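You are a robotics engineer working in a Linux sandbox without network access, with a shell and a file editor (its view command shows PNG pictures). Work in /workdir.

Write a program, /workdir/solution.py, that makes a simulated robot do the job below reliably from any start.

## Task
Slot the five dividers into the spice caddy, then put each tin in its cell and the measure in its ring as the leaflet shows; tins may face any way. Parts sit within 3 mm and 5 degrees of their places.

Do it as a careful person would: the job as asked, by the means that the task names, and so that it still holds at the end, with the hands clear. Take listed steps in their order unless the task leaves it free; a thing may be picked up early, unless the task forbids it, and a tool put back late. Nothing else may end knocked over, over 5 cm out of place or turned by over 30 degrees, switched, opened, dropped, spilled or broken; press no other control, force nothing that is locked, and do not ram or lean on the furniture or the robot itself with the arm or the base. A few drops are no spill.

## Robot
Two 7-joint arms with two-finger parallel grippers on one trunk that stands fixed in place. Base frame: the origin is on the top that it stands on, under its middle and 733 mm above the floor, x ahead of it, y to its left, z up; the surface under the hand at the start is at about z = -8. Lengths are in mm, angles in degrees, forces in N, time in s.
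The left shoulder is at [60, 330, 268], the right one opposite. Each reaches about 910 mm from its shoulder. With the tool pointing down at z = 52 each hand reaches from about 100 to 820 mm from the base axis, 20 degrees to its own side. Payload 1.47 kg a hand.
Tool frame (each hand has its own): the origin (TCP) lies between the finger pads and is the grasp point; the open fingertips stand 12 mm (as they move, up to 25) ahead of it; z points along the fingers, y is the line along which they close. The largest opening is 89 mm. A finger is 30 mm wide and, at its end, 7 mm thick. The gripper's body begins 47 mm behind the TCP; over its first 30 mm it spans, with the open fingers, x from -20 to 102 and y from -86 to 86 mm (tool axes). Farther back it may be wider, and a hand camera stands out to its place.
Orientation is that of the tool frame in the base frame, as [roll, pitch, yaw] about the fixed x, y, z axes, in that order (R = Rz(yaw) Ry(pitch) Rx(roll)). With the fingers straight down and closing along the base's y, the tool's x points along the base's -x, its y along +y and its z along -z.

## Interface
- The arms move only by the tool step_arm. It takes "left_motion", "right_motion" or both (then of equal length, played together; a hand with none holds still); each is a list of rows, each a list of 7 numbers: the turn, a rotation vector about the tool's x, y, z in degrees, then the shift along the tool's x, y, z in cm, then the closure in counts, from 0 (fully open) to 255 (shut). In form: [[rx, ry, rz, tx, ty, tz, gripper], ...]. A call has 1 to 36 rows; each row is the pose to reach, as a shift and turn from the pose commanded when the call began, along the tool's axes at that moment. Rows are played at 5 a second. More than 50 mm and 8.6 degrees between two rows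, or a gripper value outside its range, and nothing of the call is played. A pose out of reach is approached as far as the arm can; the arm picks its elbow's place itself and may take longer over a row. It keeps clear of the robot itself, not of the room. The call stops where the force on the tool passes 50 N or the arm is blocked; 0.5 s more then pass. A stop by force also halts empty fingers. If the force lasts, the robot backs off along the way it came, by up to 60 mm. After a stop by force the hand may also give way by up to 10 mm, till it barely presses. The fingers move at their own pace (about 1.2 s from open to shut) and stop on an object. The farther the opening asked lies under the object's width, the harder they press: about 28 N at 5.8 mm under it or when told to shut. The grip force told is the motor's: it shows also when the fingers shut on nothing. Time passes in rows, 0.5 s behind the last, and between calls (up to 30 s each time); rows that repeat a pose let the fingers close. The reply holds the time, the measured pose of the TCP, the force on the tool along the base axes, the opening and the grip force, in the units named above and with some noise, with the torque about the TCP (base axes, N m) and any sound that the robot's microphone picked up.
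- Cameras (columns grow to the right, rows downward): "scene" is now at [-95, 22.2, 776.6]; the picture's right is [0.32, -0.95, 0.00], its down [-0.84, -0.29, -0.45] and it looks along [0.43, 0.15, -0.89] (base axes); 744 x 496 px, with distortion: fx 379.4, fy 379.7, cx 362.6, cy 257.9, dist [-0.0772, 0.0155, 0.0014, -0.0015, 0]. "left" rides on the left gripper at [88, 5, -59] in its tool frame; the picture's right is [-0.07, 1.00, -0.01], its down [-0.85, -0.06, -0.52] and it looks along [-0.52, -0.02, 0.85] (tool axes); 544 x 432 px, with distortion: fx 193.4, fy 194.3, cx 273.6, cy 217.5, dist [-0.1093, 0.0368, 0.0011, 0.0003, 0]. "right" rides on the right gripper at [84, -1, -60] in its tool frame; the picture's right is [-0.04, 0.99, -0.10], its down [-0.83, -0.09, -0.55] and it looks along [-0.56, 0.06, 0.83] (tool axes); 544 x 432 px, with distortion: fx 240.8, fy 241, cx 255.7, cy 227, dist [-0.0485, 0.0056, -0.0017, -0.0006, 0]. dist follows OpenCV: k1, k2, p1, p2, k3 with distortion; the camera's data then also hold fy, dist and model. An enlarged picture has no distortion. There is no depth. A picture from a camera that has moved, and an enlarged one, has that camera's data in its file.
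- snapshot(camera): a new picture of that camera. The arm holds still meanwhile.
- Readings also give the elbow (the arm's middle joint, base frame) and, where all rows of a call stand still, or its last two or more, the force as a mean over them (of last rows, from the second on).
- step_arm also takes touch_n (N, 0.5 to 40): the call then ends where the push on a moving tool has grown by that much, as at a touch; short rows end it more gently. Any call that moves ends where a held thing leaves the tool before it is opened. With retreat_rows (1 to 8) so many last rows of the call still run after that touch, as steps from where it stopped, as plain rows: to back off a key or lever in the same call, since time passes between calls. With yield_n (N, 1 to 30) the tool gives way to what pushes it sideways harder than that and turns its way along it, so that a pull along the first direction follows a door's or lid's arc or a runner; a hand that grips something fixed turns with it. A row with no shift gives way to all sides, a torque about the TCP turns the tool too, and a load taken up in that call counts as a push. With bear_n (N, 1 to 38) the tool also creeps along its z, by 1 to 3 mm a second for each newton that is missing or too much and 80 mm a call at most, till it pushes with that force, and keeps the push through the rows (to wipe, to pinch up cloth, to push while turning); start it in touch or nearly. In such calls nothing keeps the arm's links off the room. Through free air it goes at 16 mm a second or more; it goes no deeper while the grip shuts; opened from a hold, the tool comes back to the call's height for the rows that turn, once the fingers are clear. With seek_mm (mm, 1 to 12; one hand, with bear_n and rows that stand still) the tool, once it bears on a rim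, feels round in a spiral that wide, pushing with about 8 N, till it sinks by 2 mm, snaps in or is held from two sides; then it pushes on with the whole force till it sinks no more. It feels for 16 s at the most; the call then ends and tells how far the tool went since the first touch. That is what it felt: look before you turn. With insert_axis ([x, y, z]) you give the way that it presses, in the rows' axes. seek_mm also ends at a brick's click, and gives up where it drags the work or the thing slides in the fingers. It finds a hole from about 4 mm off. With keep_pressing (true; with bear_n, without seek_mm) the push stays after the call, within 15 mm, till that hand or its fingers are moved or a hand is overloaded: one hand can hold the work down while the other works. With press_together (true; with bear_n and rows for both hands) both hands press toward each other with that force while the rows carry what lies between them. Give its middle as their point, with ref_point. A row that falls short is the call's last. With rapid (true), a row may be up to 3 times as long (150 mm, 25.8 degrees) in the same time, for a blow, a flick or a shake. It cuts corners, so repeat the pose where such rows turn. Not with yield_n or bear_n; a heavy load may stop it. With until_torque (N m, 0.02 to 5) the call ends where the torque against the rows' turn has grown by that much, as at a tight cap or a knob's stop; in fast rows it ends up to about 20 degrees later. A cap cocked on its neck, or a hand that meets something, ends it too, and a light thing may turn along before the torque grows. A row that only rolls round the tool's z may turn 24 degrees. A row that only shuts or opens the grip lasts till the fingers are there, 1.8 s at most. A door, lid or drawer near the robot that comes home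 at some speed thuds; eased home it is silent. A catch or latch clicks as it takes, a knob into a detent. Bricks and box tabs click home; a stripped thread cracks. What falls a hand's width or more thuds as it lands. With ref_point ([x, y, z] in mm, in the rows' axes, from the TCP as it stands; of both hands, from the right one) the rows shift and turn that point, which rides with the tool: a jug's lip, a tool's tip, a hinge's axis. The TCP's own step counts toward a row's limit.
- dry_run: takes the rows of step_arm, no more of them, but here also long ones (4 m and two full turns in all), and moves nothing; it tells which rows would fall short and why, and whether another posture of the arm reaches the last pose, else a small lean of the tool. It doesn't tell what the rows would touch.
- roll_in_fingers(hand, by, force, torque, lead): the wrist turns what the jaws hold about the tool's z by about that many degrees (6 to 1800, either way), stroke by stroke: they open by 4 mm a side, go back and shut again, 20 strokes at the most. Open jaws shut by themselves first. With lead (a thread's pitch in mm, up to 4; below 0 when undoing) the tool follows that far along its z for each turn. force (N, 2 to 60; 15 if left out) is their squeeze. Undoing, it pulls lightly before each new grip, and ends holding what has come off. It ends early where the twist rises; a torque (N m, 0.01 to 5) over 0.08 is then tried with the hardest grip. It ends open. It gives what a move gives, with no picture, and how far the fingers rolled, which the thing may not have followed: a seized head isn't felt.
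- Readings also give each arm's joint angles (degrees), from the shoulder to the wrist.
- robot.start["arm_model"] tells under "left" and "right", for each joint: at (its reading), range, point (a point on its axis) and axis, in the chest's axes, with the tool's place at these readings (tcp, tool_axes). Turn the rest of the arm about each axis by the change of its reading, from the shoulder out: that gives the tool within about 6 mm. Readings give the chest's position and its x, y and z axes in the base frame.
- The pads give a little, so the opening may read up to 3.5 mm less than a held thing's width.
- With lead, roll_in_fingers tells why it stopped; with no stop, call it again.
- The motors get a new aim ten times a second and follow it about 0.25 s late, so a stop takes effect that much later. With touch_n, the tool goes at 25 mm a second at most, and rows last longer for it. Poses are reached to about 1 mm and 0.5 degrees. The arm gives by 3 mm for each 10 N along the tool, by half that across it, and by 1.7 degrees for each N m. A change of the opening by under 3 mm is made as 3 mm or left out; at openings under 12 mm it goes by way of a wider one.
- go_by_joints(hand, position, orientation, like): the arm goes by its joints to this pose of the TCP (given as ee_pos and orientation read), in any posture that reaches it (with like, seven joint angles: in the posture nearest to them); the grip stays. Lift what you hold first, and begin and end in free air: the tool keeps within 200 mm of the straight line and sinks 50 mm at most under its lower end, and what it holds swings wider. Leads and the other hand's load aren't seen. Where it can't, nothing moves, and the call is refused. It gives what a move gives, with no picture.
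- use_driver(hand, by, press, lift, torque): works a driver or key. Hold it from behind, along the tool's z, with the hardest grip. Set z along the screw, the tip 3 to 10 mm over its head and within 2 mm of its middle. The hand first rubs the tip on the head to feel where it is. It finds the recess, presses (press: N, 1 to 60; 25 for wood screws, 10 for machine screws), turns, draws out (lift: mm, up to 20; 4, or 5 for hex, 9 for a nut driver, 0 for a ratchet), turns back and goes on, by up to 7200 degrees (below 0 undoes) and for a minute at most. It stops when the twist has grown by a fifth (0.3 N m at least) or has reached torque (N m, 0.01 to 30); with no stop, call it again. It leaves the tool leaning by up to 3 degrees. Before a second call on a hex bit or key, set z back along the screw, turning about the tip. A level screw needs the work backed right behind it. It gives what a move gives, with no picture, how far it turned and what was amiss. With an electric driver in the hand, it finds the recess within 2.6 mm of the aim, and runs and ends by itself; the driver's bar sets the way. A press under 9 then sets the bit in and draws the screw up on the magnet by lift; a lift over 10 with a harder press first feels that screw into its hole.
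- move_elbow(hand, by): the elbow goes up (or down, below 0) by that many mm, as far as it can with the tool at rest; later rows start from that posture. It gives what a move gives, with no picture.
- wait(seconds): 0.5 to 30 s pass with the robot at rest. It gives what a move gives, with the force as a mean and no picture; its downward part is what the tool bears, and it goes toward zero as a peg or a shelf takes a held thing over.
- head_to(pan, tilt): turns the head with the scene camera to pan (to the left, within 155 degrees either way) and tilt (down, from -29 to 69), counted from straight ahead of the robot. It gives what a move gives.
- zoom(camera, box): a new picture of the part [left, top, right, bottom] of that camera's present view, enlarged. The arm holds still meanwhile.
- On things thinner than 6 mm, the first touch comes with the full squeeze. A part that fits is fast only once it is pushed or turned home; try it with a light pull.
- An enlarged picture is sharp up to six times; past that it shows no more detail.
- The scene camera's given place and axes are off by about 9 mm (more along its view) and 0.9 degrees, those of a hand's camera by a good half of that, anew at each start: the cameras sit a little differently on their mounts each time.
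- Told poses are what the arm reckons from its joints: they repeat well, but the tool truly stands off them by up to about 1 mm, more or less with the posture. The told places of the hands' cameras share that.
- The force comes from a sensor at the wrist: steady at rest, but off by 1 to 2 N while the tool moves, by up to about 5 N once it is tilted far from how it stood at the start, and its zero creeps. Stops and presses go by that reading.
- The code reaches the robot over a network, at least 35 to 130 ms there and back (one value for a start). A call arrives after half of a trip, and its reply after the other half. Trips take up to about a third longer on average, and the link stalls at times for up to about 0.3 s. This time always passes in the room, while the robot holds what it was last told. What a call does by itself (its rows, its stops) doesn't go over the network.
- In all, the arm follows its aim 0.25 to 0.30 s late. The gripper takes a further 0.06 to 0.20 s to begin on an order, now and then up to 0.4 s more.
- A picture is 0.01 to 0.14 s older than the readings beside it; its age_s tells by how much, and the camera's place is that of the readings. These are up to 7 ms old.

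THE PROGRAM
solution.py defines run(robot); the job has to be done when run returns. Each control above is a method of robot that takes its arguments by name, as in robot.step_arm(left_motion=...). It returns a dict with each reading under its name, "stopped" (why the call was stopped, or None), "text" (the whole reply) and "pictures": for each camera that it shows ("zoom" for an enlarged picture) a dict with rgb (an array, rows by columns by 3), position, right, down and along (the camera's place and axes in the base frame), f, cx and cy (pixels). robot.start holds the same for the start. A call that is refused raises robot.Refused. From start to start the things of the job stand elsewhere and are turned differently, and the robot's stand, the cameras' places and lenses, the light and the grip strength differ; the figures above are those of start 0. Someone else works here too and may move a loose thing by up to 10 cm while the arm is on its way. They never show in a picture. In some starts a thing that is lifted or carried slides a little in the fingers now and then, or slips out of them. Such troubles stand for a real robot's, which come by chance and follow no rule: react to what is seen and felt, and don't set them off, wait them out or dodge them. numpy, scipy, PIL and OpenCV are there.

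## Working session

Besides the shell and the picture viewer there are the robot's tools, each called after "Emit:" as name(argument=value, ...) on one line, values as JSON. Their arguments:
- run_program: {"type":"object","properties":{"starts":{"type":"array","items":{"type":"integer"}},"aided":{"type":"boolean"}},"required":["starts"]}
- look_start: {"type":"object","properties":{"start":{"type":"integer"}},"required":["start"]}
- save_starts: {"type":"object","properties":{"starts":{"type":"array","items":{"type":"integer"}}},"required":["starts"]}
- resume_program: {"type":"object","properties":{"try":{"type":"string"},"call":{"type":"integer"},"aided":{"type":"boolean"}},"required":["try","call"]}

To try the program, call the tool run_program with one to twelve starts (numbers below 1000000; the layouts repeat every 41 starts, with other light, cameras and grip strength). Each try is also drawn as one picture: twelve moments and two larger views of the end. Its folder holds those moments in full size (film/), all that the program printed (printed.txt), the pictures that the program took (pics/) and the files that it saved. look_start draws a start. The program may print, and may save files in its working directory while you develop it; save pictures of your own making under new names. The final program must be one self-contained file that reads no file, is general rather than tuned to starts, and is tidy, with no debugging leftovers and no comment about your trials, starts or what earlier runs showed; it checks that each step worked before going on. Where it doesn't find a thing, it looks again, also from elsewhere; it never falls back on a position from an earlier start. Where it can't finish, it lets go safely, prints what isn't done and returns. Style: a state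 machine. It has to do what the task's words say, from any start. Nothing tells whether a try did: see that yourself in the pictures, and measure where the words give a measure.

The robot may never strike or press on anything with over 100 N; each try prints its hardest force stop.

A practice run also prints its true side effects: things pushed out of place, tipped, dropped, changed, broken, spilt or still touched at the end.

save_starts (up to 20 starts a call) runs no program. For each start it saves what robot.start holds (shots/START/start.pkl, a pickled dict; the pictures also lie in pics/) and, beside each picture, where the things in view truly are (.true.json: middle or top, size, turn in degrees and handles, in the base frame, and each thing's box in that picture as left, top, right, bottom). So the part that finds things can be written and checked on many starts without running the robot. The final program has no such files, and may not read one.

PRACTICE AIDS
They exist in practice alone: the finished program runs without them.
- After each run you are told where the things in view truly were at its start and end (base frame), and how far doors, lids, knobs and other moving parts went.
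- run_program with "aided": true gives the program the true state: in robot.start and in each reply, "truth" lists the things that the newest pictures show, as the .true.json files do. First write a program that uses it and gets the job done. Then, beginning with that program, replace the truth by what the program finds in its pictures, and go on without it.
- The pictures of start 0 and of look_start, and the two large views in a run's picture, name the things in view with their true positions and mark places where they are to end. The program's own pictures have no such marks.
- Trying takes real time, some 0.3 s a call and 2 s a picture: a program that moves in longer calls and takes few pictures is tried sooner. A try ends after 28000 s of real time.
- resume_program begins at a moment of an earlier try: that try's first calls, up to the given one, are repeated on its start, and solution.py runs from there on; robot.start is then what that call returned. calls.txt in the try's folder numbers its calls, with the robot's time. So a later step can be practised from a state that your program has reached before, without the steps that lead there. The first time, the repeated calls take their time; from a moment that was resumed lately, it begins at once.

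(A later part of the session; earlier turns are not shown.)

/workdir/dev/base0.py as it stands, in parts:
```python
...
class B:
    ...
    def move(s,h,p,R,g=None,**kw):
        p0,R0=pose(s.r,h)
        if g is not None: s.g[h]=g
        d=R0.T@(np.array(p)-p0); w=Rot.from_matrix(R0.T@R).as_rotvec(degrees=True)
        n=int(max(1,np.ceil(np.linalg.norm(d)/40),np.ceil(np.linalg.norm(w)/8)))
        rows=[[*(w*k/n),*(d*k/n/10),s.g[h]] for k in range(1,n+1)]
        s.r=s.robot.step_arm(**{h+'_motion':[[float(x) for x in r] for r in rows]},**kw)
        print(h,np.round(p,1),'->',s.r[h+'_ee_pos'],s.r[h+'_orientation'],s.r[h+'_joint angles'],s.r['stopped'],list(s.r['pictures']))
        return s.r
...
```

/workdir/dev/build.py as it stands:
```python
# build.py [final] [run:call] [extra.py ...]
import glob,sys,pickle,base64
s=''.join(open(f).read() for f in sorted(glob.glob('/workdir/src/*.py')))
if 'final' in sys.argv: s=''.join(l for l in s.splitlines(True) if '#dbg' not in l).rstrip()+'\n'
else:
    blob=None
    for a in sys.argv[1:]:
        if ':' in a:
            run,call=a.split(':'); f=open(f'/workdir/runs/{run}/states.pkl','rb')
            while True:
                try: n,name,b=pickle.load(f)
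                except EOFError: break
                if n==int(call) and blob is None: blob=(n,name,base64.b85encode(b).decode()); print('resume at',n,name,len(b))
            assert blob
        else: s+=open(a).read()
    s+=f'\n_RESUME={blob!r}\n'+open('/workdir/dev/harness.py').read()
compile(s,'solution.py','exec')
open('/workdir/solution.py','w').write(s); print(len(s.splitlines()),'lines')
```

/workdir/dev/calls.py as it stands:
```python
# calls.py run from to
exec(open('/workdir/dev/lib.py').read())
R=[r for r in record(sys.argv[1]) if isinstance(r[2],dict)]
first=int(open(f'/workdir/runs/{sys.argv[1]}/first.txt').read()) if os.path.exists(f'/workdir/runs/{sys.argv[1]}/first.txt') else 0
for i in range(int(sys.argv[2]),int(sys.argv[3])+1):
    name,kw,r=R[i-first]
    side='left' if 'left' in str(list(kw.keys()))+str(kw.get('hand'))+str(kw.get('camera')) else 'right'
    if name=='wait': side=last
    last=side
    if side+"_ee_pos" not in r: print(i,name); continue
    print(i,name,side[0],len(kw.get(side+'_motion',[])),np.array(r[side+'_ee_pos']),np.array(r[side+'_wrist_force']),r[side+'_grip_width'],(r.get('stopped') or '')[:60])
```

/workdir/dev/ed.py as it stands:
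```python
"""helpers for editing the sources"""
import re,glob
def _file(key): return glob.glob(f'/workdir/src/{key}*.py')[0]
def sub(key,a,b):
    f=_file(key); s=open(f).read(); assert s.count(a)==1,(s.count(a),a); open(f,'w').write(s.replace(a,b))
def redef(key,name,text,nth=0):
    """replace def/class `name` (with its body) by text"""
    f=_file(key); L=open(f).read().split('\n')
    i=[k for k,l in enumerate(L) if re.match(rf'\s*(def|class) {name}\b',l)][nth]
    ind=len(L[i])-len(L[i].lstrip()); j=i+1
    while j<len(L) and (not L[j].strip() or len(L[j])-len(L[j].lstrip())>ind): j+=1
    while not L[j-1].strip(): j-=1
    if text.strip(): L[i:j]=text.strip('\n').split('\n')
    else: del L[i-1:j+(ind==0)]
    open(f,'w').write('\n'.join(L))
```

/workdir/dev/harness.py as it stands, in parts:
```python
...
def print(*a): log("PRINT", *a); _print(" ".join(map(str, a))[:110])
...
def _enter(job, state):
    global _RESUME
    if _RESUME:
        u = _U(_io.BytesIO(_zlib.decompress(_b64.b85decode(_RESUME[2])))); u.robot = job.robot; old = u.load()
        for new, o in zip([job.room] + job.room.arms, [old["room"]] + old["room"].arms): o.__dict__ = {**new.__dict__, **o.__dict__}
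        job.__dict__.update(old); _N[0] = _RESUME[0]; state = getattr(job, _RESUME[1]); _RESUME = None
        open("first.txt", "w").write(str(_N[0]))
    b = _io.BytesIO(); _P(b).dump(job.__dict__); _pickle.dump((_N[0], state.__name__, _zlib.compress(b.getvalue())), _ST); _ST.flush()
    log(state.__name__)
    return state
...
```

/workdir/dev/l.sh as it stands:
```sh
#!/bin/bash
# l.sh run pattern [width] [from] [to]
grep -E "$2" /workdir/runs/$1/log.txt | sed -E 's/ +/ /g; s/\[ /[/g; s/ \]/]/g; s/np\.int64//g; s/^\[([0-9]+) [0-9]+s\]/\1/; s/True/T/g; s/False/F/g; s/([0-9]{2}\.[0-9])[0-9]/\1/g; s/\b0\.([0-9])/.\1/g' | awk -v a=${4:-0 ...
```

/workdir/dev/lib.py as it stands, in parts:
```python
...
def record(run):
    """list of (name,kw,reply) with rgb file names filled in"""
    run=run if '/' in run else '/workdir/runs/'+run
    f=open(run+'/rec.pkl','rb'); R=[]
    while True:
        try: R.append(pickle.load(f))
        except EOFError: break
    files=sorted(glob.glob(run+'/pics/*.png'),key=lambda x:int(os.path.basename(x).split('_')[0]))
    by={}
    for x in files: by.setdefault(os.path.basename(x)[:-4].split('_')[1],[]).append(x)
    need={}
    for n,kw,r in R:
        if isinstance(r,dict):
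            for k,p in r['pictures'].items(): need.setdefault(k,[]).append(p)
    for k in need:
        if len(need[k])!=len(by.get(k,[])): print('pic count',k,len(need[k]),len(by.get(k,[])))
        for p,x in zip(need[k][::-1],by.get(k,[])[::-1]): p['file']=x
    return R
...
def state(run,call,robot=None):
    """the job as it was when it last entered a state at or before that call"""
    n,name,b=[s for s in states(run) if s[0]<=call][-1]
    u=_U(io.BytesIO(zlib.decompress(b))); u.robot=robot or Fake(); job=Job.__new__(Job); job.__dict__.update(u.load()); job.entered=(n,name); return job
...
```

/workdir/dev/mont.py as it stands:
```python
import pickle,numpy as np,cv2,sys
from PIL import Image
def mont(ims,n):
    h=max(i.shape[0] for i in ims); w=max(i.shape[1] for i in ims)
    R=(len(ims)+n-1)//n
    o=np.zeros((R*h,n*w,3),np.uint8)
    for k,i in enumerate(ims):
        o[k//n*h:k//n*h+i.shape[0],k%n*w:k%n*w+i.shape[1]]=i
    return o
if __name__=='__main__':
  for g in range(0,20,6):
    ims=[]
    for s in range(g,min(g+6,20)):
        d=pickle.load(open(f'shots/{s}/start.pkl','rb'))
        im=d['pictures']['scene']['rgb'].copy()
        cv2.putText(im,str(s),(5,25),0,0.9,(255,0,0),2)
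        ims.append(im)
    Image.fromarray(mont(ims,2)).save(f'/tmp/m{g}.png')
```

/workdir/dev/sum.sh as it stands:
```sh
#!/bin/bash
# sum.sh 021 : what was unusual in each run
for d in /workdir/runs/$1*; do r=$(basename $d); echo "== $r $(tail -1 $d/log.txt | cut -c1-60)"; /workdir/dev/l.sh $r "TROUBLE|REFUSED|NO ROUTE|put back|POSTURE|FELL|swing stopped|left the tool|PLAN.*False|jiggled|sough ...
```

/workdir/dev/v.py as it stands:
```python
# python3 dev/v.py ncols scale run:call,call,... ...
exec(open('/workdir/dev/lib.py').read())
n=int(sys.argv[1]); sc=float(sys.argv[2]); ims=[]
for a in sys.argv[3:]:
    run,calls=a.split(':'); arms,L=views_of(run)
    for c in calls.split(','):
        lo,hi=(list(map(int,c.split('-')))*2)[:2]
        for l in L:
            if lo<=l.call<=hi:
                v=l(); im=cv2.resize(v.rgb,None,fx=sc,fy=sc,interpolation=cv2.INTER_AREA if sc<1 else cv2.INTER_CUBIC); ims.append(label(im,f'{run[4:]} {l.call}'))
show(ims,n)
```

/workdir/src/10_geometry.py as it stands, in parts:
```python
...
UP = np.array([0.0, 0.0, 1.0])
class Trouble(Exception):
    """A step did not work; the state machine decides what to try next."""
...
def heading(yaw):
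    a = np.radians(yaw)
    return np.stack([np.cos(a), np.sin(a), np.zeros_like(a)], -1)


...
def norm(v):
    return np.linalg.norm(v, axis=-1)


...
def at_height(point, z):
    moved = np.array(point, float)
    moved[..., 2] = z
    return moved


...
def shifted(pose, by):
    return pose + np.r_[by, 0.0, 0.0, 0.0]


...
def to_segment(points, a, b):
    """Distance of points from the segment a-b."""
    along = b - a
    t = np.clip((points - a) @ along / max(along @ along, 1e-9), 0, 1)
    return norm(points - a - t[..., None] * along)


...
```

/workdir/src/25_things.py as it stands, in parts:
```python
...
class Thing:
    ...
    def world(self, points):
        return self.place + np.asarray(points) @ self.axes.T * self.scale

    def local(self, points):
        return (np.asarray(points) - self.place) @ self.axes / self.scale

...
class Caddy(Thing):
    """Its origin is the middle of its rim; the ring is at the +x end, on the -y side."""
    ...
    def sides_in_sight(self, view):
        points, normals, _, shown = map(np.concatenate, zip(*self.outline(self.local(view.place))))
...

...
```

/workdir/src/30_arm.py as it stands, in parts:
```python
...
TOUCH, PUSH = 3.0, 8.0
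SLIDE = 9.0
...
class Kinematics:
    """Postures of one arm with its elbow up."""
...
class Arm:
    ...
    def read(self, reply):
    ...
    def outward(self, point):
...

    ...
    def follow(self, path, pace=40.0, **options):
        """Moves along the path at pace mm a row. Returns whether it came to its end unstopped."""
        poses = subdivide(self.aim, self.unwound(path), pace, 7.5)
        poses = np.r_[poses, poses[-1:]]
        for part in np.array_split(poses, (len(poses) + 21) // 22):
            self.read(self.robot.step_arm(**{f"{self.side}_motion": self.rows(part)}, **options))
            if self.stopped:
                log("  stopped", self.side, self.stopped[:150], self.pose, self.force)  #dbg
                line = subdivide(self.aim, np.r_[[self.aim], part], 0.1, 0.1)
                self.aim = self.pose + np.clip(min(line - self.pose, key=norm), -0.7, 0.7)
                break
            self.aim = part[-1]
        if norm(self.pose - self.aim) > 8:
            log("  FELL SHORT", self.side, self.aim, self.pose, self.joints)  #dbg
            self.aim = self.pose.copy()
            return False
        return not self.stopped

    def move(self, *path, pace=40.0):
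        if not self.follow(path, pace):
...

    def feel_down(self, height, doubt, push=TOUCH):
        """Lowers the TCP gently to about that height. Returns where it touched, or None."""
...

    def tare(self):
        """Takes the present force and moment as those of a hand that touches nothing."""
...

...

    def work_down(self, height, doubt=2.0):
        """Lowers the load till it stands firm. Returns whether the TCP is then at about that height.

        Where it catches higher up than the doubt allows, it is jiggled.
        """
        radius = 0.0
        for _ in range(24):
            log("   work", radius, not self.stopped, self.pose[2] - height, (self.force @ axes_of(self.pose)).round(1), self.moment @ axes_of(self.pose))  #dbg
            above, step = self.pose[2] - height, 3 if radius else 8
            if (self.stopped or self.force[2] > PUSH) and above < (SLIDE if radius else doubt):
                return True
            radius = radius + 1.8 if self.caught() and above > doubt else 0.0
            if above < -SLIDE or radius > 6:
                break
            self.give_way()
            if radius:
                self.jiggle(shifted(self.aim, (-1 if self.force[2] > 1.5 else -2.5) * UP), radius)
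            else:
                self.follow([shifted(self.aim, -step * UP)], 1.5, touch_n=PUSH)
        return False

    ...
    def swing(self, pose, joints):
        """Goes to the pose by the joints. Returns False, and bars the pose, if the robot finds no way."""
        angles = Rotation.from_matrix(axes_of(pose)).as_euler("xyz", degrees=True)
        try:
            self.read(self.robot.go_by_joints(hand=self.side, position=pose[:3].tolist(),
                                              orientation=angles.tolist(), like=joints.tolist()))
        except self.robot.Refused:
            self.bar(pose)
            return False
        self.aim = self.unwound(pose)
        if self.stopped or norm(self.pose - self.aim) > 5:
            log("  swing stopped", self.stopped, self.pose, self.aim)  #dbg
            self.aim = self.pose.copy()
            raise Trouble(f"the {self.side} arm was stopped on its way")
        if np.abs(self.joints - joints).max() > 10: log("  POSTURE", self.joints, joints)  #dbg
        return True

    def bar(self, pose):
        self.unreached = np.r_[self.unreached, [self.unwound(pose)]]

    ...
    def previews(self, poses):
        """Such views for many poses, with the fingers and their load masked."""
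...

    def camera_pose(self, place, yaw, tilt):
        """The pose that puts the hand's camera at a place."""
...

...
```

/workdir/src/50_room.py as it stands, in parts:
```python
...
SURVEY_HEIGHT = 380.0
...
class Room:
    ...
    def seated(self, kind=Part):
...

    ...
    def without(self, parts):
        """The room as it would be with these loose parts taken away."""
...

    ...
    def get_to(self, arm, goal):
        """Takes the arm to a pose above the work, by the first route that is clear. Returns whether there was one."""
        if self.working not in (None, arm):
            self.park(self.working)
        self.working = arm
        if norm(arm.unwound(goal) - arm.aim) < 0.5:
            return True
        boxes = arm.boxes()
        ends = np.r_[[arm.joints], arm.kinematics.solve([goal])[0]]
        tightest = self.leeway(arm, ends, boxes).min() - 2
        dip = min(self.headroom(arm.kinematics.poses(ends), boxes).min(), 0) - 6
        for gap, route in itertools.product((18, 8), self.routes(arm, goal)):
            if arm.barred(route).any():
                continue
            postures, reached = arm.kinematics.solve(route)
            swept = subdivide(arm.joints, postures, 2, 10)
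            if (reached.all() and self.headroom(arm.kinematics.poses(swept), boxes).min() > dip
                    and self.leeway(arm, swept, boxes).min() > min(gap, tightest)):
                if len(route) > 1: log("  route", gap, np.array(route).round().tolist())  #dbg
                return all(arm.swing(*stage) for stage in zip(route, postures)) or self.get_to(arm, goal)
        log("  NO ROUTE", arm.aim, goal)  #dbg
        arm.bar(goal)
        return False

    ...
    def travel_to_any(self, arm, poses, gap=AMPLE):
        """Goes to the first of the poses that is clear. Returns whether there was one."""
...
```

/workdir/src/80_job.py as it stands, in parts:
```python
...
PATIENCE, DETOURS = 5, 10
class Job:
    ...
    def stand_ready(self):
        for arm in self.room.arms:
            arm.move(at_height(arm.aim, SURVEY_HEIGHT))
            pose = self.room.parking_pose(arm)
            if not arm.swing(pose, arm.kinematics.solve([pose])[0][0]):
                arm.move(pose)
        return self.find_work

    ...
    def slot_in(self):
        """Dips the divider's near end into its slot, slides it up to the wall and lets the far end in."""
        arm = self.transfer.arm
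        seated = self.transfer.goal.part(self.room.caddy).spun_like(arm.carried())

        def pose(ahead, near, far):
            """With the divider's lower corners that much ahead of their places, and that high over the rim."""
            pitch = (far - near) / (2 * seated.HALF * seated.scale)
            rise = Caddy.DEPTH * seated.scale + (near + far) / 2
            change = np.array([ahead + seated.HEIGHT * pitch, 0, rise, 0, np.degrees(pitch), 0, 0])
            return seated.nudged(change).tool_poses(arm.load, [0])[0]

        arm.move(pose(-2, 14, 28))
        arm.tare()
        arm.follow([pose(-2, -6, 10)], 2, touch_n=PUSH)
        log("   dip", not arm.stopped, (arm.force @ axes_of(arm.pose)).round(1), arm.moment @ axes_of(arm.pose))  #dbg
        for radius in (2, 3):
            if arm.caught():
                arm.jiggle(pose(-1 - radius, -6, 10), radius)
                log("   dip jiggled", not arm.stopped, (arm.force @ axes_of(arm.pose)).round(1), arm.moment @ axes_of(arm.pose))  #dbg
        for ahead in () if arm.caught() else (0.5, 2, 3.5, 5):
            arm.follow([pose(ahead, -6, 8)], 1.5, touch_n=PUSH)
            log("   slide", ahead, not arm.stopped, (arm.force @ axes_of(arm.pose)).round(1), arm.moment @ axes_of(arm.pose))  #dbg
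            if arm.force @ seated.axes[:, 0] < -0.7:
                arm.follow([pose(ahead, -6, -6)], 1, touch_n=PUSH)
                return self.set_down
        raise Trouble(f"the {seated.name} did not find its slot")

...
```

```bash
cd /workdir && cat > /tmp/e.py <<'E'
exec(open('/workdir/dev/ed.py').read())
redef('50','overlook','''
    def overlook(self, arm, point, yaw, height):
        """Takes the arm's camera over a point of the caddy, with about that yaw, so that it sees enough of the rim."""
        inner = np.array([Caddy.HALF_X - 35, Caddy.HALF_Y - 35, 0])
        place = self.caddy.world(np.clip(self.caddy.local(point), -inner, inner)) + height * UP
        inward, hiding = -heading(arm.outward(place)), self.seated(Cylinder)
        ways = np.array(list(itertools.product((0, 40, -40, 90, -90, 150, 220), (0, 50, 110, 180),
                                               (0, 30, -30, 70, -70, 120, -120), (0, -15, 15, 30))))
        poses = np.array([arm.camera_pose(place + back * inward + rise * UP, yaw + turn, 20 + tilt)
                          for back, rise, turn, tilt in ways])
        clear, costs = self.clear(arm, poses), np.abs(ways) @ [1, 1, 1, 1.5]
        best = [i for i in np.argsort(costs) if clear[i]][:60]
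        costs[best] -= [15 * min(16, *self.caddy.sides_in_sight(view.without(hiding)))
                        for view in arm.previews(poses[best])]
        if not self.travel_to_any(arm, poses[best][np.argsort(costs[best])]):
            raise Trouble(f"the {arm.side} hand can't get a view of the caddy")
''')
E
python3 /tmp/e.py; dev/l.sh 021_start22 "TROUBLE" 100 | head -3; cat > /tmp/t.py <<'E'
exec(open('/workdir/dev/lib.py').read())
def fix(job):
    for a in job.room.arms:
        k=a.kinematics; k.limits=k.limits+[[-4],[4]]
for run,call in (('021_start22',int(sys.argv[1])),('021_start8',600),('021_start37',240)):
    job=state(run,call); fix(job); room=job.room; t=job.transfer; print(job.entered,t.place)
    room.get_to=lambda arm,p:(print('goto',p),True)[1]
    t0=time.time(); room.overlook(t.arm,t.place[:3],t.place[3],200); print(time.time()-t0)
E
python3 /tmp/t.py $(dev/l.sh 021_start22 "TROUBLE" 100 | head -1 | awk '{print $1-1}'); python3 dev/v.py 3 0.8 021_start37:228-232,286-290
```

```text
581 TROUBLE the right hand can't get a view of the caddy
586 TROUBLE the right hand can't get a view of the caddy
605 TROUBLE the right hand can't get a view of the caddy
(576, 'grasp') [234.2  312.69  64.09   0.43 -24.    -0.  ]
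goto [266.11 262.71 141.77 120.43  20.     0.  ]
0.8544082641601562
(598, 'lower') [ 621.75   81.92 -104.35  -58.66    0.27   -0.  ]
goto [586.44 136.44 -23.9  -58.66  20.     0.  ]
0.7382538318634033
(237, 'carry') [ 742.44 -144.1  -124.93  100.33   12.     -0.  ]
goto [ 755.03 -202.    -31.38  100.33   20.      0.  ]
0.2634735107421875
```

View /tmp/m.png

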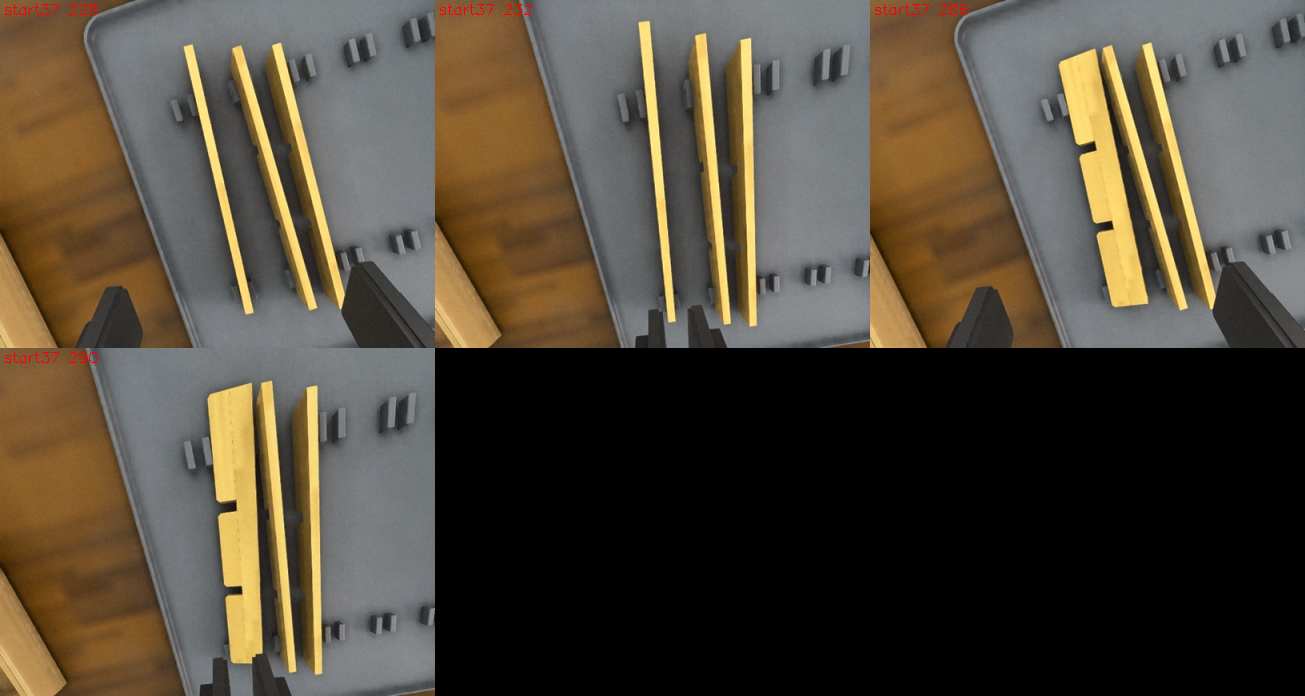

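```bash
cd /workdir && cat > /tmp/e.py <<'E'
exec(open('/workdir/dev/ed.py').read())
sub('80','''                arm.tare()
                arm.feel_down(pose[2] + 3, 12, PUSH)
''','''                arm.tare()
                if isinstance(placed, Cylinder):
                    arm.feel_down(pose[2] + 3, 12, PUSH)
                else:
                    arm.follow([shifted(pose, 18 * UP)], 5, touch_n=TOUCH)
                    if not arm.work_down(pose[2], 2, 3) and self.setbacks <= PATIENCE:
                        raise Trouble(f"the {placed.name} does not go back into its clips")
''')
sub('30','def work_down(self, height, doubt=2.0):','def work_down(self, height, doubt=2.0, slide=SLIDE):')
sub('30','''Where it catches higher up than the doubt allows, it is jiggled.''','''Where it catches higher up than the doubt allows, it is jiggled. If it then still stands
        firm, it may have slid down in the fingers by so much.''')
sub('30','above < (SLIDE if radius else doubt)','above < (slide if radius else doubt)')
E
python3 /tmp/e.py; sed -i 's/def work_down(self, height, doubt=2.0, slide=SLIDE)/def work_down(self, height, doubt=2.0, slip=SLIDE)/; s/above < (slide if radius else doubt)/above < (slip if radius else doubt)/; s/it may have slid down in the fingers by so much\./it may have slid down in the fingers, by slip at the most./' src/30_arm.py; python3 dev/build.py
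```

```text
2118 lines
```

Emit:
run_program(starts=[22,37,5,15,20,32,38,40,11], aided=true)

```text
start 22: the simulator could not run this start; take another

start 37: the simulator could not run this start; take another

start 5: the simulator could not run this start; take another

start 15: the simulator could not run this start; take another

start 20: the simulator could not run this start; take another

start 32: the simulator could not run this start; take another

start 38: the simulator could not run this start; take another

start 40: the simulator could not run this start; take another

start 11: the simulator could not run this start; take another
```

```bash
cd /workdir; ls -d runs/02* ; df -h /workdir /tmp | cat; du -sh runs; free -m; for d in runs/022*; do echo $d; ls $d | tr '\n' ' '; tail -2 $d/log.txt | cut -c1-150; done
```

```text
runs/020_start12
runs/020_start13
runs/020_start22
runs/020_start37
runs/020_start4
runs/020_start8
runs/021_start10
runs/021_start13
runs/021_start22
runs/021_start28
runs/021_start37
runs/021_start8
runs/022_start11
runs/022_start15
runs/022_start20
runs/022_start22
runs/022_start32
runs/022_start37
runs/022_start38
runs/022_start40
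runs/022_start5
Filesystem      Size  Used Avail Use% Mounted on
/dev/vda        252G  3.9G   78G   5% /
/dev/vda        252G  3.9G   78G   5% /
2.3G	runs
               total        used        free      shared  buff/cache   available
Mem:            3984         347        3285          13         589        3637
Swap:              0           0           0
runs/022_start11
log.txt pics printed.txt rec.pkl solution.py states.pkl [263 391s] slot_in
[266 396s]    dip True [-0.2  0.5 -0. ] [ 0.07  0.04 -0.01]
runs/022_start15
log.txt pics printed.txt rec.pkl solution.py states.pkl [223 340s] grasp
[226 346s]    grip 6.0 6.03 [ 0.34  0.45  0.44 -0.02  0.18  0.1 ] [0.2 0.  0.6]
runs/022_start20
log.txt pics printed.txt rec.pkl solution.py states.pkl [232 343s]    down [ 1.19  0.06  0.54 -0.18  0.4   0.  ]
[233 344s] press
runs/022_start22
log.txt pics printed.txt rec.pkl solution.py states.pkl [267 409s]    work 0.0 True 21.85 [-2.7 -0.3  0.2] [-0.04 -0.13 -0.03]
[269 412s]    work 0.0 True 14.75 [-0.1 -0.2  0.1] [-0.02  0.01 -0.01]
runs/022_start32
log.txt pics printed.txt rec.pkl solution.py states.pkl [224 344s] scanned [310.22 704.07  -2.33] 3 [1, 3, 12, 1]
[233 359s] scanned [256.29  26.21  -2.33] 3 [1, 3, 12, 1]
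runs/022_start37
log.txt pics printed.txt rec.pkl solution.py states.pkl [213 355s]    dip True [ 0.2 -0.2 -0. ] [-0.04 -0.04  0.01]
[214 356s]    slide 0.5 True [ 0.4 -0.3  0.2] [-0.05 -0.06  0.01]
runs/022_start38
log.txt pics printed.txt rec.pkl solution.py states.pkl [267 375s]    caddy [-0.05  0.09 -0.12] 0.12 1.0 (np.int64(64), np.int64(65))
[268 376s] slot_in
runs/022_start40
log.txt pics printed.txt rec.pkl solution.py states.pkl [244 348s]   stopped right stopped in row 7 (right hand): the force on the tool changed by as much as was asked; the commanded pose now lies on the ro
[244 348s]    pressed 0.27 [-0.3 -0.3  0.6]
runs/022_start5
log.txt pics printed.txt rec.pkl solution.py states.pkl [264 374s]    caddy [ 0.12 -0.53 -0.09] -0.14 0.89 (np.int64(59), np.int64(30))
[265 375s] slot_in
```

```bash
cd /workdir && dmesg 2>/dev/null | tail -5; uptime; nproc; for d in runs/022*; do stat -c '%y %n' $d/log.txt; cat $d/printed.txt | tail -2; done; ps aux --sort=-rss | head -5 | cut -c1-150; dev/sum.sh 022 130 6; dev/l.sh 022_start32 "found long|found short|scanned|calibr" 130 | head -30
```

```text
 22:32:47 up  8:36,  0 users,  load average: 0.23, 0.82, 0.69
2
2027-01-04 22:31:05.630289998 +0000 runs/022_start11/log.txt
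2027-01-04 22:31:02.842289896 +0000 runs/022_start15/log.txt
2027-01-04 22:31:05.022289976 +0000 runs/022_start20/log.txt
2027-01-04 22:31:04.951344339 +0000 runs/022_start22/log.txt
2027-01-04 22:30:58.846289750 +0000 runs/022_start32/log.txt
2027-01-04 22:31:04.226289947 +0000 runs/022_start37/log.txt
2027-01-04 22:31:05.506289993 +0000 runs/022_start38/log.txt
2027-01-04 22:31:04.622289961 +0000 runs/022_start40/log.txt
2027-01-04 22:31:04.182289945 +0000 runs/022_start5/log.txt
USER       PID %CPU %MEM    VSZ   RSS TTY      STAT START   TIME COMMAND
root         1  0.3  0.3  66340 13848 ?        S<Ll 13:56   1:49 /process_api --firecracker-init --addr 0.0.0.0:2024 --max-ws-buffer-size 32768 --bloc
agent      450  0.0  0.1   6084  5092 ?        Ss   13:56   0:00 bash /dev/fd/3
agent     8548  0.0  0.1   7112  4196 ?        R    22:32   0:00 ps aux --sort=-rss
== 022_start11 [266 396s]    dip True [-0.2  0.5 -0. ] [ 0.07  0.04 -0.01]
42 REFUSED go_by_joints it found no way there; nothing moved
42 NO ROUTE [212.4 168.1 299.7 165.5 5. 0.] [130.3 156.0 284.7 150.1 5. 0.]
== 022_start15 [226 346s]    grip 6.0 6.03 [ 0.34  0.45  0.44 -0.02  0.18  
== 022_start20 [233 344s] press
1 FELL SHORT left [517.1 313.8 380. -180. 0. -0.] [517.1 313.8 348.6 -180. -.2 -.1] [-6.6 32. 17.9 54.2 170.4 -94.8 7.9]
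1 TROUBLE the left arm did not get where it was sent
== 022_start22 [269 412s]    work 0.0 True 14.75 [-0.1 -0.2  0.1] [-0.02  0
== 022_start32 [233 359s] scanned [256.29  26.21  -2.33] 3 [1, 3, 12, 1]
48 swing stopped stopped (right hand): the force on the tool passed its limit at 66 N (the readings are from after the stop); the 
48 TROUBLE the right arm was stopped on its way
169 POSTURE [49.1 -1.3 11.2 140.4 .6 36. .1] [60.3 -1.44 0. 140.5 -.07 35.9 .53]
200 swing stopped stopped (left hand): the held thing left the tool; the commanded pose is now the measured one [291.7 347. 206.8 
200 TROUBLE the left arm was stopped on its way
210 POSTURE [-50.2 .4 -12. 104.2 0. 70.4 .5] [-62.3 .37 0. 104.0 -.04 70.5 .41]
== 022_start37 [214 356s]    slide 0.5 True [ 0.4 -0.3  0.2] [-0.05 -0.06  
== 022_start38 [268 376s] slot_in
== 022_start40 [244 348s]    pressed 0.27 [-0.3 -0.3  0.6]
42 POSTURE [8.5 -1.5 -17.7 155. 1.4 1.5 -1.8] [-8.91 -1.33 -0. 155.1 1.63 1.23 -1.73]
== 022_start5 [265 375s] slot_in
42 POSTURE [65.2 -5.7 10.5 115.3 6.2 68.6 -74.3] [76.0 -5.33 -0. 115. 5.09 68.8 -73.3]
23 calibrate
47 calibrated right 6 [292.0 363.0 34.0] -6.07 97.8 1.0 [1.58 1.93 7.38 -.12 .18 -0.]
70 calibrate
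94 calibrated right 6 [292.0 362.9 33.8] -6.03 97.2 .87 [1.17 1.76 8.69 -.17 .22 -.04]
119 calibrated left 6 [293.6 363.8 34.4] -6.31 98.5 1.0 [2.93 1.77 -3.84 .64 -.01 -.25]
132 found long divider [411.0 747.3 15.2] .09 .96 T
132 found long divider [409.4 684.2 15.2] .09 .95 T
132 found short divider [389.2 574.6 14.0] .09 .92 T
132 found short divider [385.1 616.7 15.3] .08 .95 T
132 found short divider [393.4 660.3 15.5] .01 .93 T
132 scanned [310.6 703.5 -3.01] 3 [2, 3, 0, 1]
141 scanned [256.6 25.6 -3.01] 3 [2, 3, 12, 1]
215 found long divider [409.3 684.4 14.3] .01 .95 F
215 found short divider [384.7 616.7 13.8] .03 .95 F
215 found short divider [389.0 574.4 12.9] .17 .91 F
215 found short divider [393.3 660.6 14.7] .09 .82 F
215 scanned [409.9 747.1 -2.33] 3 [1, 3, 12, 1]
224 found short divider [389.4 574.8 13.6] .22 .91 F
224 found short divider [385. 616.8 14.2] .04 .77 F
224 found short divider [393.6 660.3 14.2] .04 .91 F
224 scanned [310.2 704.0 -2.33] 3 [1, 3, 12, 1]
233 scanned [256.2 26.2 -2.33] 3 [1, 3, 12, 1]
```

```bash
cd /workdir && dev/l.sh 022_start32 "." 330 42 52; python3 dev/calls.py 022_start32 46 49 | cut -c1-260; dev/l.sh 022_start32 "." 200 185 203;  python3 dev/v.py 3 0.8 022_start32:201-215
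```

```text
46 stopped right stopped in row 7 (right hand): the force on the tool changed by as much as was asked; the commanded pose now lies on the row's line, as far along as t [275.8 315.9 33.4 71.6 12.1 -.1] [0. .4 .4]
46 floor [275.8 315.9 33.4 71.6 12.1 -.1] -.88 [0. .4 .4]
47 calibrated right 6 [292.0 363.0 34.0] -6.07 97.8 1.0 [1.58 1.93 7.38 -.12 .18 -0.]
47 tint [1.19 1.26 1.41]
48 swing stopped stopped (right hand): the force on the tool passed its limit at 66 N (the readings are from after the stop); the commanded pose is now the measured one [452.2 16.7 94.8 38.6 -12.9 5.] [328.9 -598.6 380. -45. 10. 0.]
48 TROUBLE the right arm was stopped on its way
48 find_work
48 route 18 [[391.0, -291.0, 395.0, -3.0, -1.0, 3.0], [329.0, -599.0, 380.0, -45.0, 10.0, .0]]
46 step_arm r 9 [275.8 315.9  33.4] [0.  0.4 0.4] 0.0 stopped in row 7 (right hand): the force on the tool changed
47 step_arm r 3 [276.2 315.8 112.5] [-0.1  0.2 -0.5] 0.0 
48 go_by_joints r 0 [452.2  16.7  94.8] [-1.5  2.  -0.3] 0.0 stopped (right hand): the force on the tool passed its limit
49 go_by_joints r 0 [ 390.1 -291.3  395. ] [-0.4 -0.1 -0.4] 0.0 
188 close [1.12 .35 -.32] .18 1.0
188 grasp
191 grip 6.0 5.91 [-.06 -.02 -.18 -.18 -.08 -0.] [-.4 .5 .1]
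193 carry
196 caddy [-.06 .57 -.16] -.16 1.0 ((7), (73))
199 caddy [-.15 .29 .81] .0 .99 ((62), (37))
200 swing stopped stopped (left hand): the held thing left the tool; the commanded pose is now the measured one [291.7 347. 206.8 43.1 15.5 .2] [300.5 393.0 138.4 -6.31 -12. -0.]
200 TROUBLE the left arm was stopped on its way
200 recover
```

View /tmp/m.png

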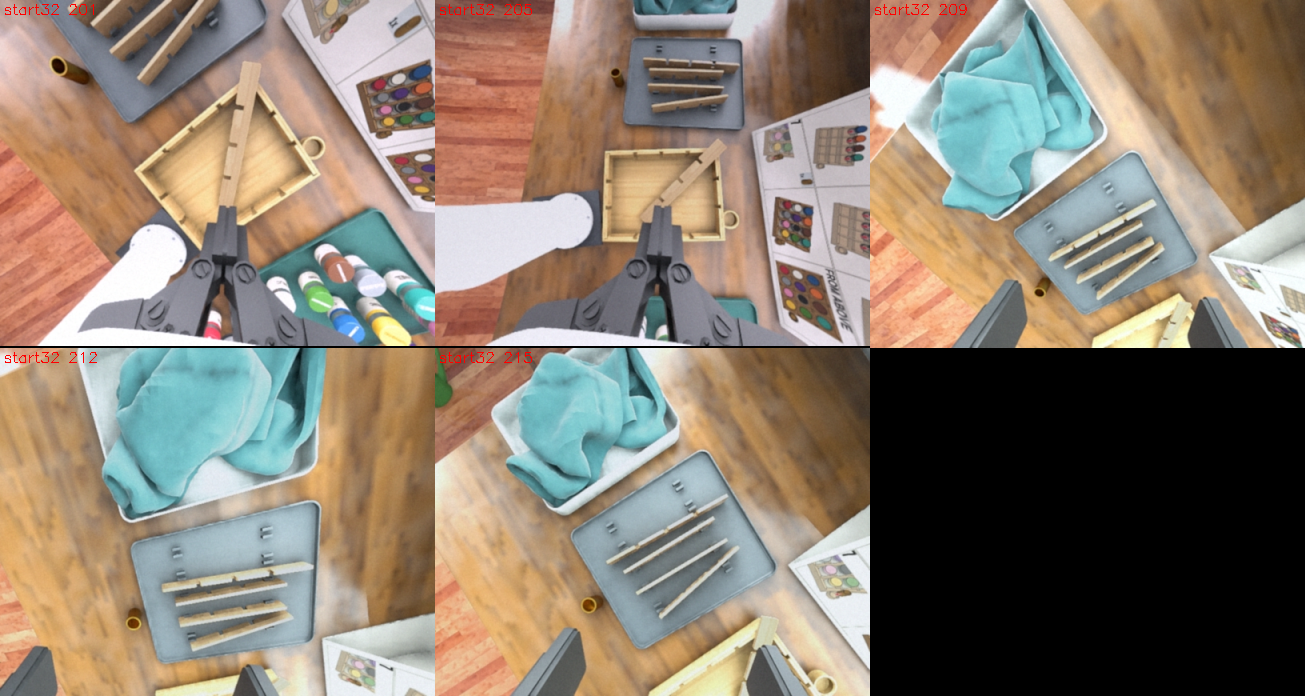

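```bash
cd /workdir && cat > /tmp/t.py <<'E'
exec(open('/workdir/dev/lib.py').read())
D=[]
for d in sorted(glob.glob('/workdir/runs/02[012]*')):
    f=open(d+'/rec.pkl','rb'); R=[]
    while True:
        try: R.append(pickle.load(f))
        except Exception: break
    K={s:Kinematics(R[0][2],s) for s in('left','right')}; last={}; t=0; n=-1
    for name,kw,r in R:
        ok=isinstance(r,dict); n+=ok
        if name=='go_by_joints':
            s=kw['hand']; a=np.array(last[s]); b=np.array(r[s+'_joint angles'] if ok and not r['stopped'] else kw['like'])
            P=K[s].poses(np.linspace(a,b,20))[:,:3]
            D.append((d[14:],n,ok,np.abs(b-a).max(),to_segment(P,P[0],P[-1]).max(),min(P[0,2],P[-1,2])-P[:,2].min(),norm(np.diff(P,axis=0)).sum(),r['t']-t if ok else -1,r['text'][:90] if ok else r))
        if ok:
            t=r.get('t',t)
            for s in K:
                if s+'_joint angles' in r: last[s]=r[s+'_joint angles']
print(len(D))
import collections
print(collections.Counter(re.sub(r'[-\d.]+','#',d[-1])[:70] for d in D).most_common(6))
for d in D:
    if d[4]>190 or d[5]>35 or not d[2]: print(*d[:3],np.round(d[3:8],1))
E
python3 /tmp/t.py | cut -c1-500 | head -50; head -52 runs/022_start32/calls.txt 2>/dev/null | tail -3;  head -20 runs/021_start8/calls.txt | tail -4 | cut -c1-200
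```

```text
2342
[('t: #\nleft_ee_pos: [#, #, #]\nleft_orientation: [#, #, #]\nleft_wr', 755), ('t: #\nleft_ee_pos: [#, #, #]\nleft_orientation: [#, #, #]\nleft_wri', 622), ('t: #\nleft_ee_pos: [#, #, #]\nleft_orientation: [#, #, #]\nleft_w', 568), ('t: #\nleft_ee_pos: [#, #, #]\nleft_orientation: [#, #, #]\nleft_', 170), ('t: #\nleft_ee_pos: [#, #, #]\nleft_orientation: [#, #, #]\nleft_wris', 162), ('t: #\nleft_ee_pos: [#, #, #]\nleft_orientation: [#, #, #]\nleft_wrist', 44)]
020_start12 55 True [127.2 190.6   0.  875.3   3.3]
020_start12 341 False [ 69.  125.8   0.  714.8  -1. ]
020_start12 649 True [  89.3  238.5    0.  1048.     2.6]
020_start12 826 True [ 79.  195.9   0.  898.2   3.3]
020_start13 54 True [104.8 207.4   0.  908.3   3.9]
020_start13 140 True [121.3 235.6   0.  932.5   3.4]
020_start13 441 True [124.6 205.9   0.  742.8   3.3]
020_start13 518 True [ 112.5  264.9    0.  1077.6    3.3]
020_start13 620 True [121.2 242.9   0.  954.6   3.3]
020_start22 55 True [ 110.   254.2    0.  1061.6    4.1]
020_start37 2 True [140.7 119.2 105.4 515.2   4. ]
020_start37 52 True [ 90.2 206.4   0.  958.1   3.5]
020_start37 273 True [106.7 196.4   0.  952.9   2.9]
020_start37 396 True [107.2 196.2   0.  952.5   2.9]
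020_start4 629 True [ 97.  217.7   0.  932.5   2.8]
020_start8 54 True [ 91.2 199.9   0.  945.3   3.6]
021_start10 4 True [140.5 118.5  90.4 546.7   3.5]
021_start10 52 True [ 80.9 196.4   0.  934.3   2.5]
021_start10 124 True [ 93.4 211.9   0.  970.8   2.9]
021_start10 479 True [ 102.1  271.7    0.  1137.8    3.6]
021_start10 510 True [  90.3  252.4    0.  1112.     3.2]
021_start10 794 True [  83.2  223.8    0.  1016.6    4.4]
021_start10 795 True [ 100.8  308.2    0.  1245.2    3.8]
021_start10 845 True [  99.3  283.4    0.  1169.9    4.6]
021_start13 54 True [104.  207.5   0.  907.9   3.3]
021_start13 140 True [120.3 236.    0.  933.8   3.4]
021_start13 143 True [135.8 204.8   0.  808.5   3.9]
021_start13 457 True [115.9 196.6   0.  723.2   3.2]
021_start13 635 True [121.6 244.2   0.  958.3   4. ]
021_start22 55 True [ 110.6  254.6    0.  1062.9    3.4]
021_start28 54 True [ 81.9 198.9   0.  942.1   2.7]
021_start28 328 True [ 85.5 204.2   0.  951.7   2.7]
021_start28 642 True [ 86.7 200.7   0.  828.8   3.3]
021_start28 707 True [ 78.3 190.6   0.  898.4   2.7]
021_start37 2 True [140.8 119.5 106.2 516.1   4. ]
021_start37 52 True [ 90.4 206.8   0.  959.5   2.7]
021_start37 407 True [  90.5  220.5    0.  1000.6    3.4]
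021_start37 443 True [ 99.3 209.4   0.  981.    3. ]
021_start8 54 True [ 90.9 199.9   0.  945.4   3. ]
021_start8 327 True [ 82.3 195.    0.  931.1   2.4]
021_start8 659 True [ 94.8 223.5   0.  995.    3.5]
021_start8 660 True [ 80.8 203.    0.  953.3   3.3]
022_start11 42 False [23.3  2.3  0.  83.9 -1. ]
022_start11 55 True [106.9 227.4   0.  973.7   3.3]
022_start20 2 True [169.9 335.7   0.  867.6   4.2]
022_start22 55 True [ 110.8  254.2    0.  1061.6    4.1]
022_start32 48 True [ 115.4  297.8    0.  1189.6    2. ]
022_start32 95 True [ 115.4  297.3    0.  1188.3    3.6]
17 26.9 s snapshot
18 28.4 s go_by_joints
19 29.4 s wait
20 29.5 s snapshot
```

```bash
cd /workdir && cat > /tmp/e.py <<'E'
exec(open('/workdir/dev/ed.py').read())
sub('30','''Returns False, and bars the pose, if the robot finds no way."""''','''Returns False if the robot finds no way."""''')
sub('30','''            self.bar(pose)
            return False''','''            return False''')
sub('30','''    def bar(self, pose):''','''    def sweep(self, pose, joints):
        """Swings with all joints in step. The robot keeps to that way only if it bulges little, so it goes by halves."""
        halfway = (self.joints + joints) / 2
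        middle = self.kinematics.poses(halfway[None])[0]
        bulge = middle[:3] - (self.pose[:3] + pose[:3]) / 2
        if norm(bulge) < 140 and bulge[2] > -35 or norm(self.pose[:3] - pose[:3]) < 100:
            return self.swing(pose, joints)
        return self.sweep(middle, halfway) and self.sweep(pose, joints)

    def bar(self, pose):''')
sub('50','''                return all(arm.swing(*stage) for stage in zip(route, postures)) or self.get_to(arm, goal)
''','''                for pose, joints in zip(route, postures):
                    if not arm.sweep(pose, joints):
                        arm.bar(pose)
                        return self.get_to(arm, goal)
                return True
''')
sub('80','arm.move(at_height(arm.aim, SURVEY_HEIGHT))','arm.follow([at_height(arm.aim, SURVEY_HEIGHT)])')
E
python3 /tmp/e.py; sed -i 's/    log(state.__name__)/    log(state.__name__, __import__("resource").getrusage(0).ru_maxrss \/\/ 1024 if state.__name__ in ("calibrate", "search", "identify", "finish") else "")/' dev/harness.py; python3 dev/build.py; rm -rf runs/00* runs/01[0-5]*
```

```text
2130 lines
```

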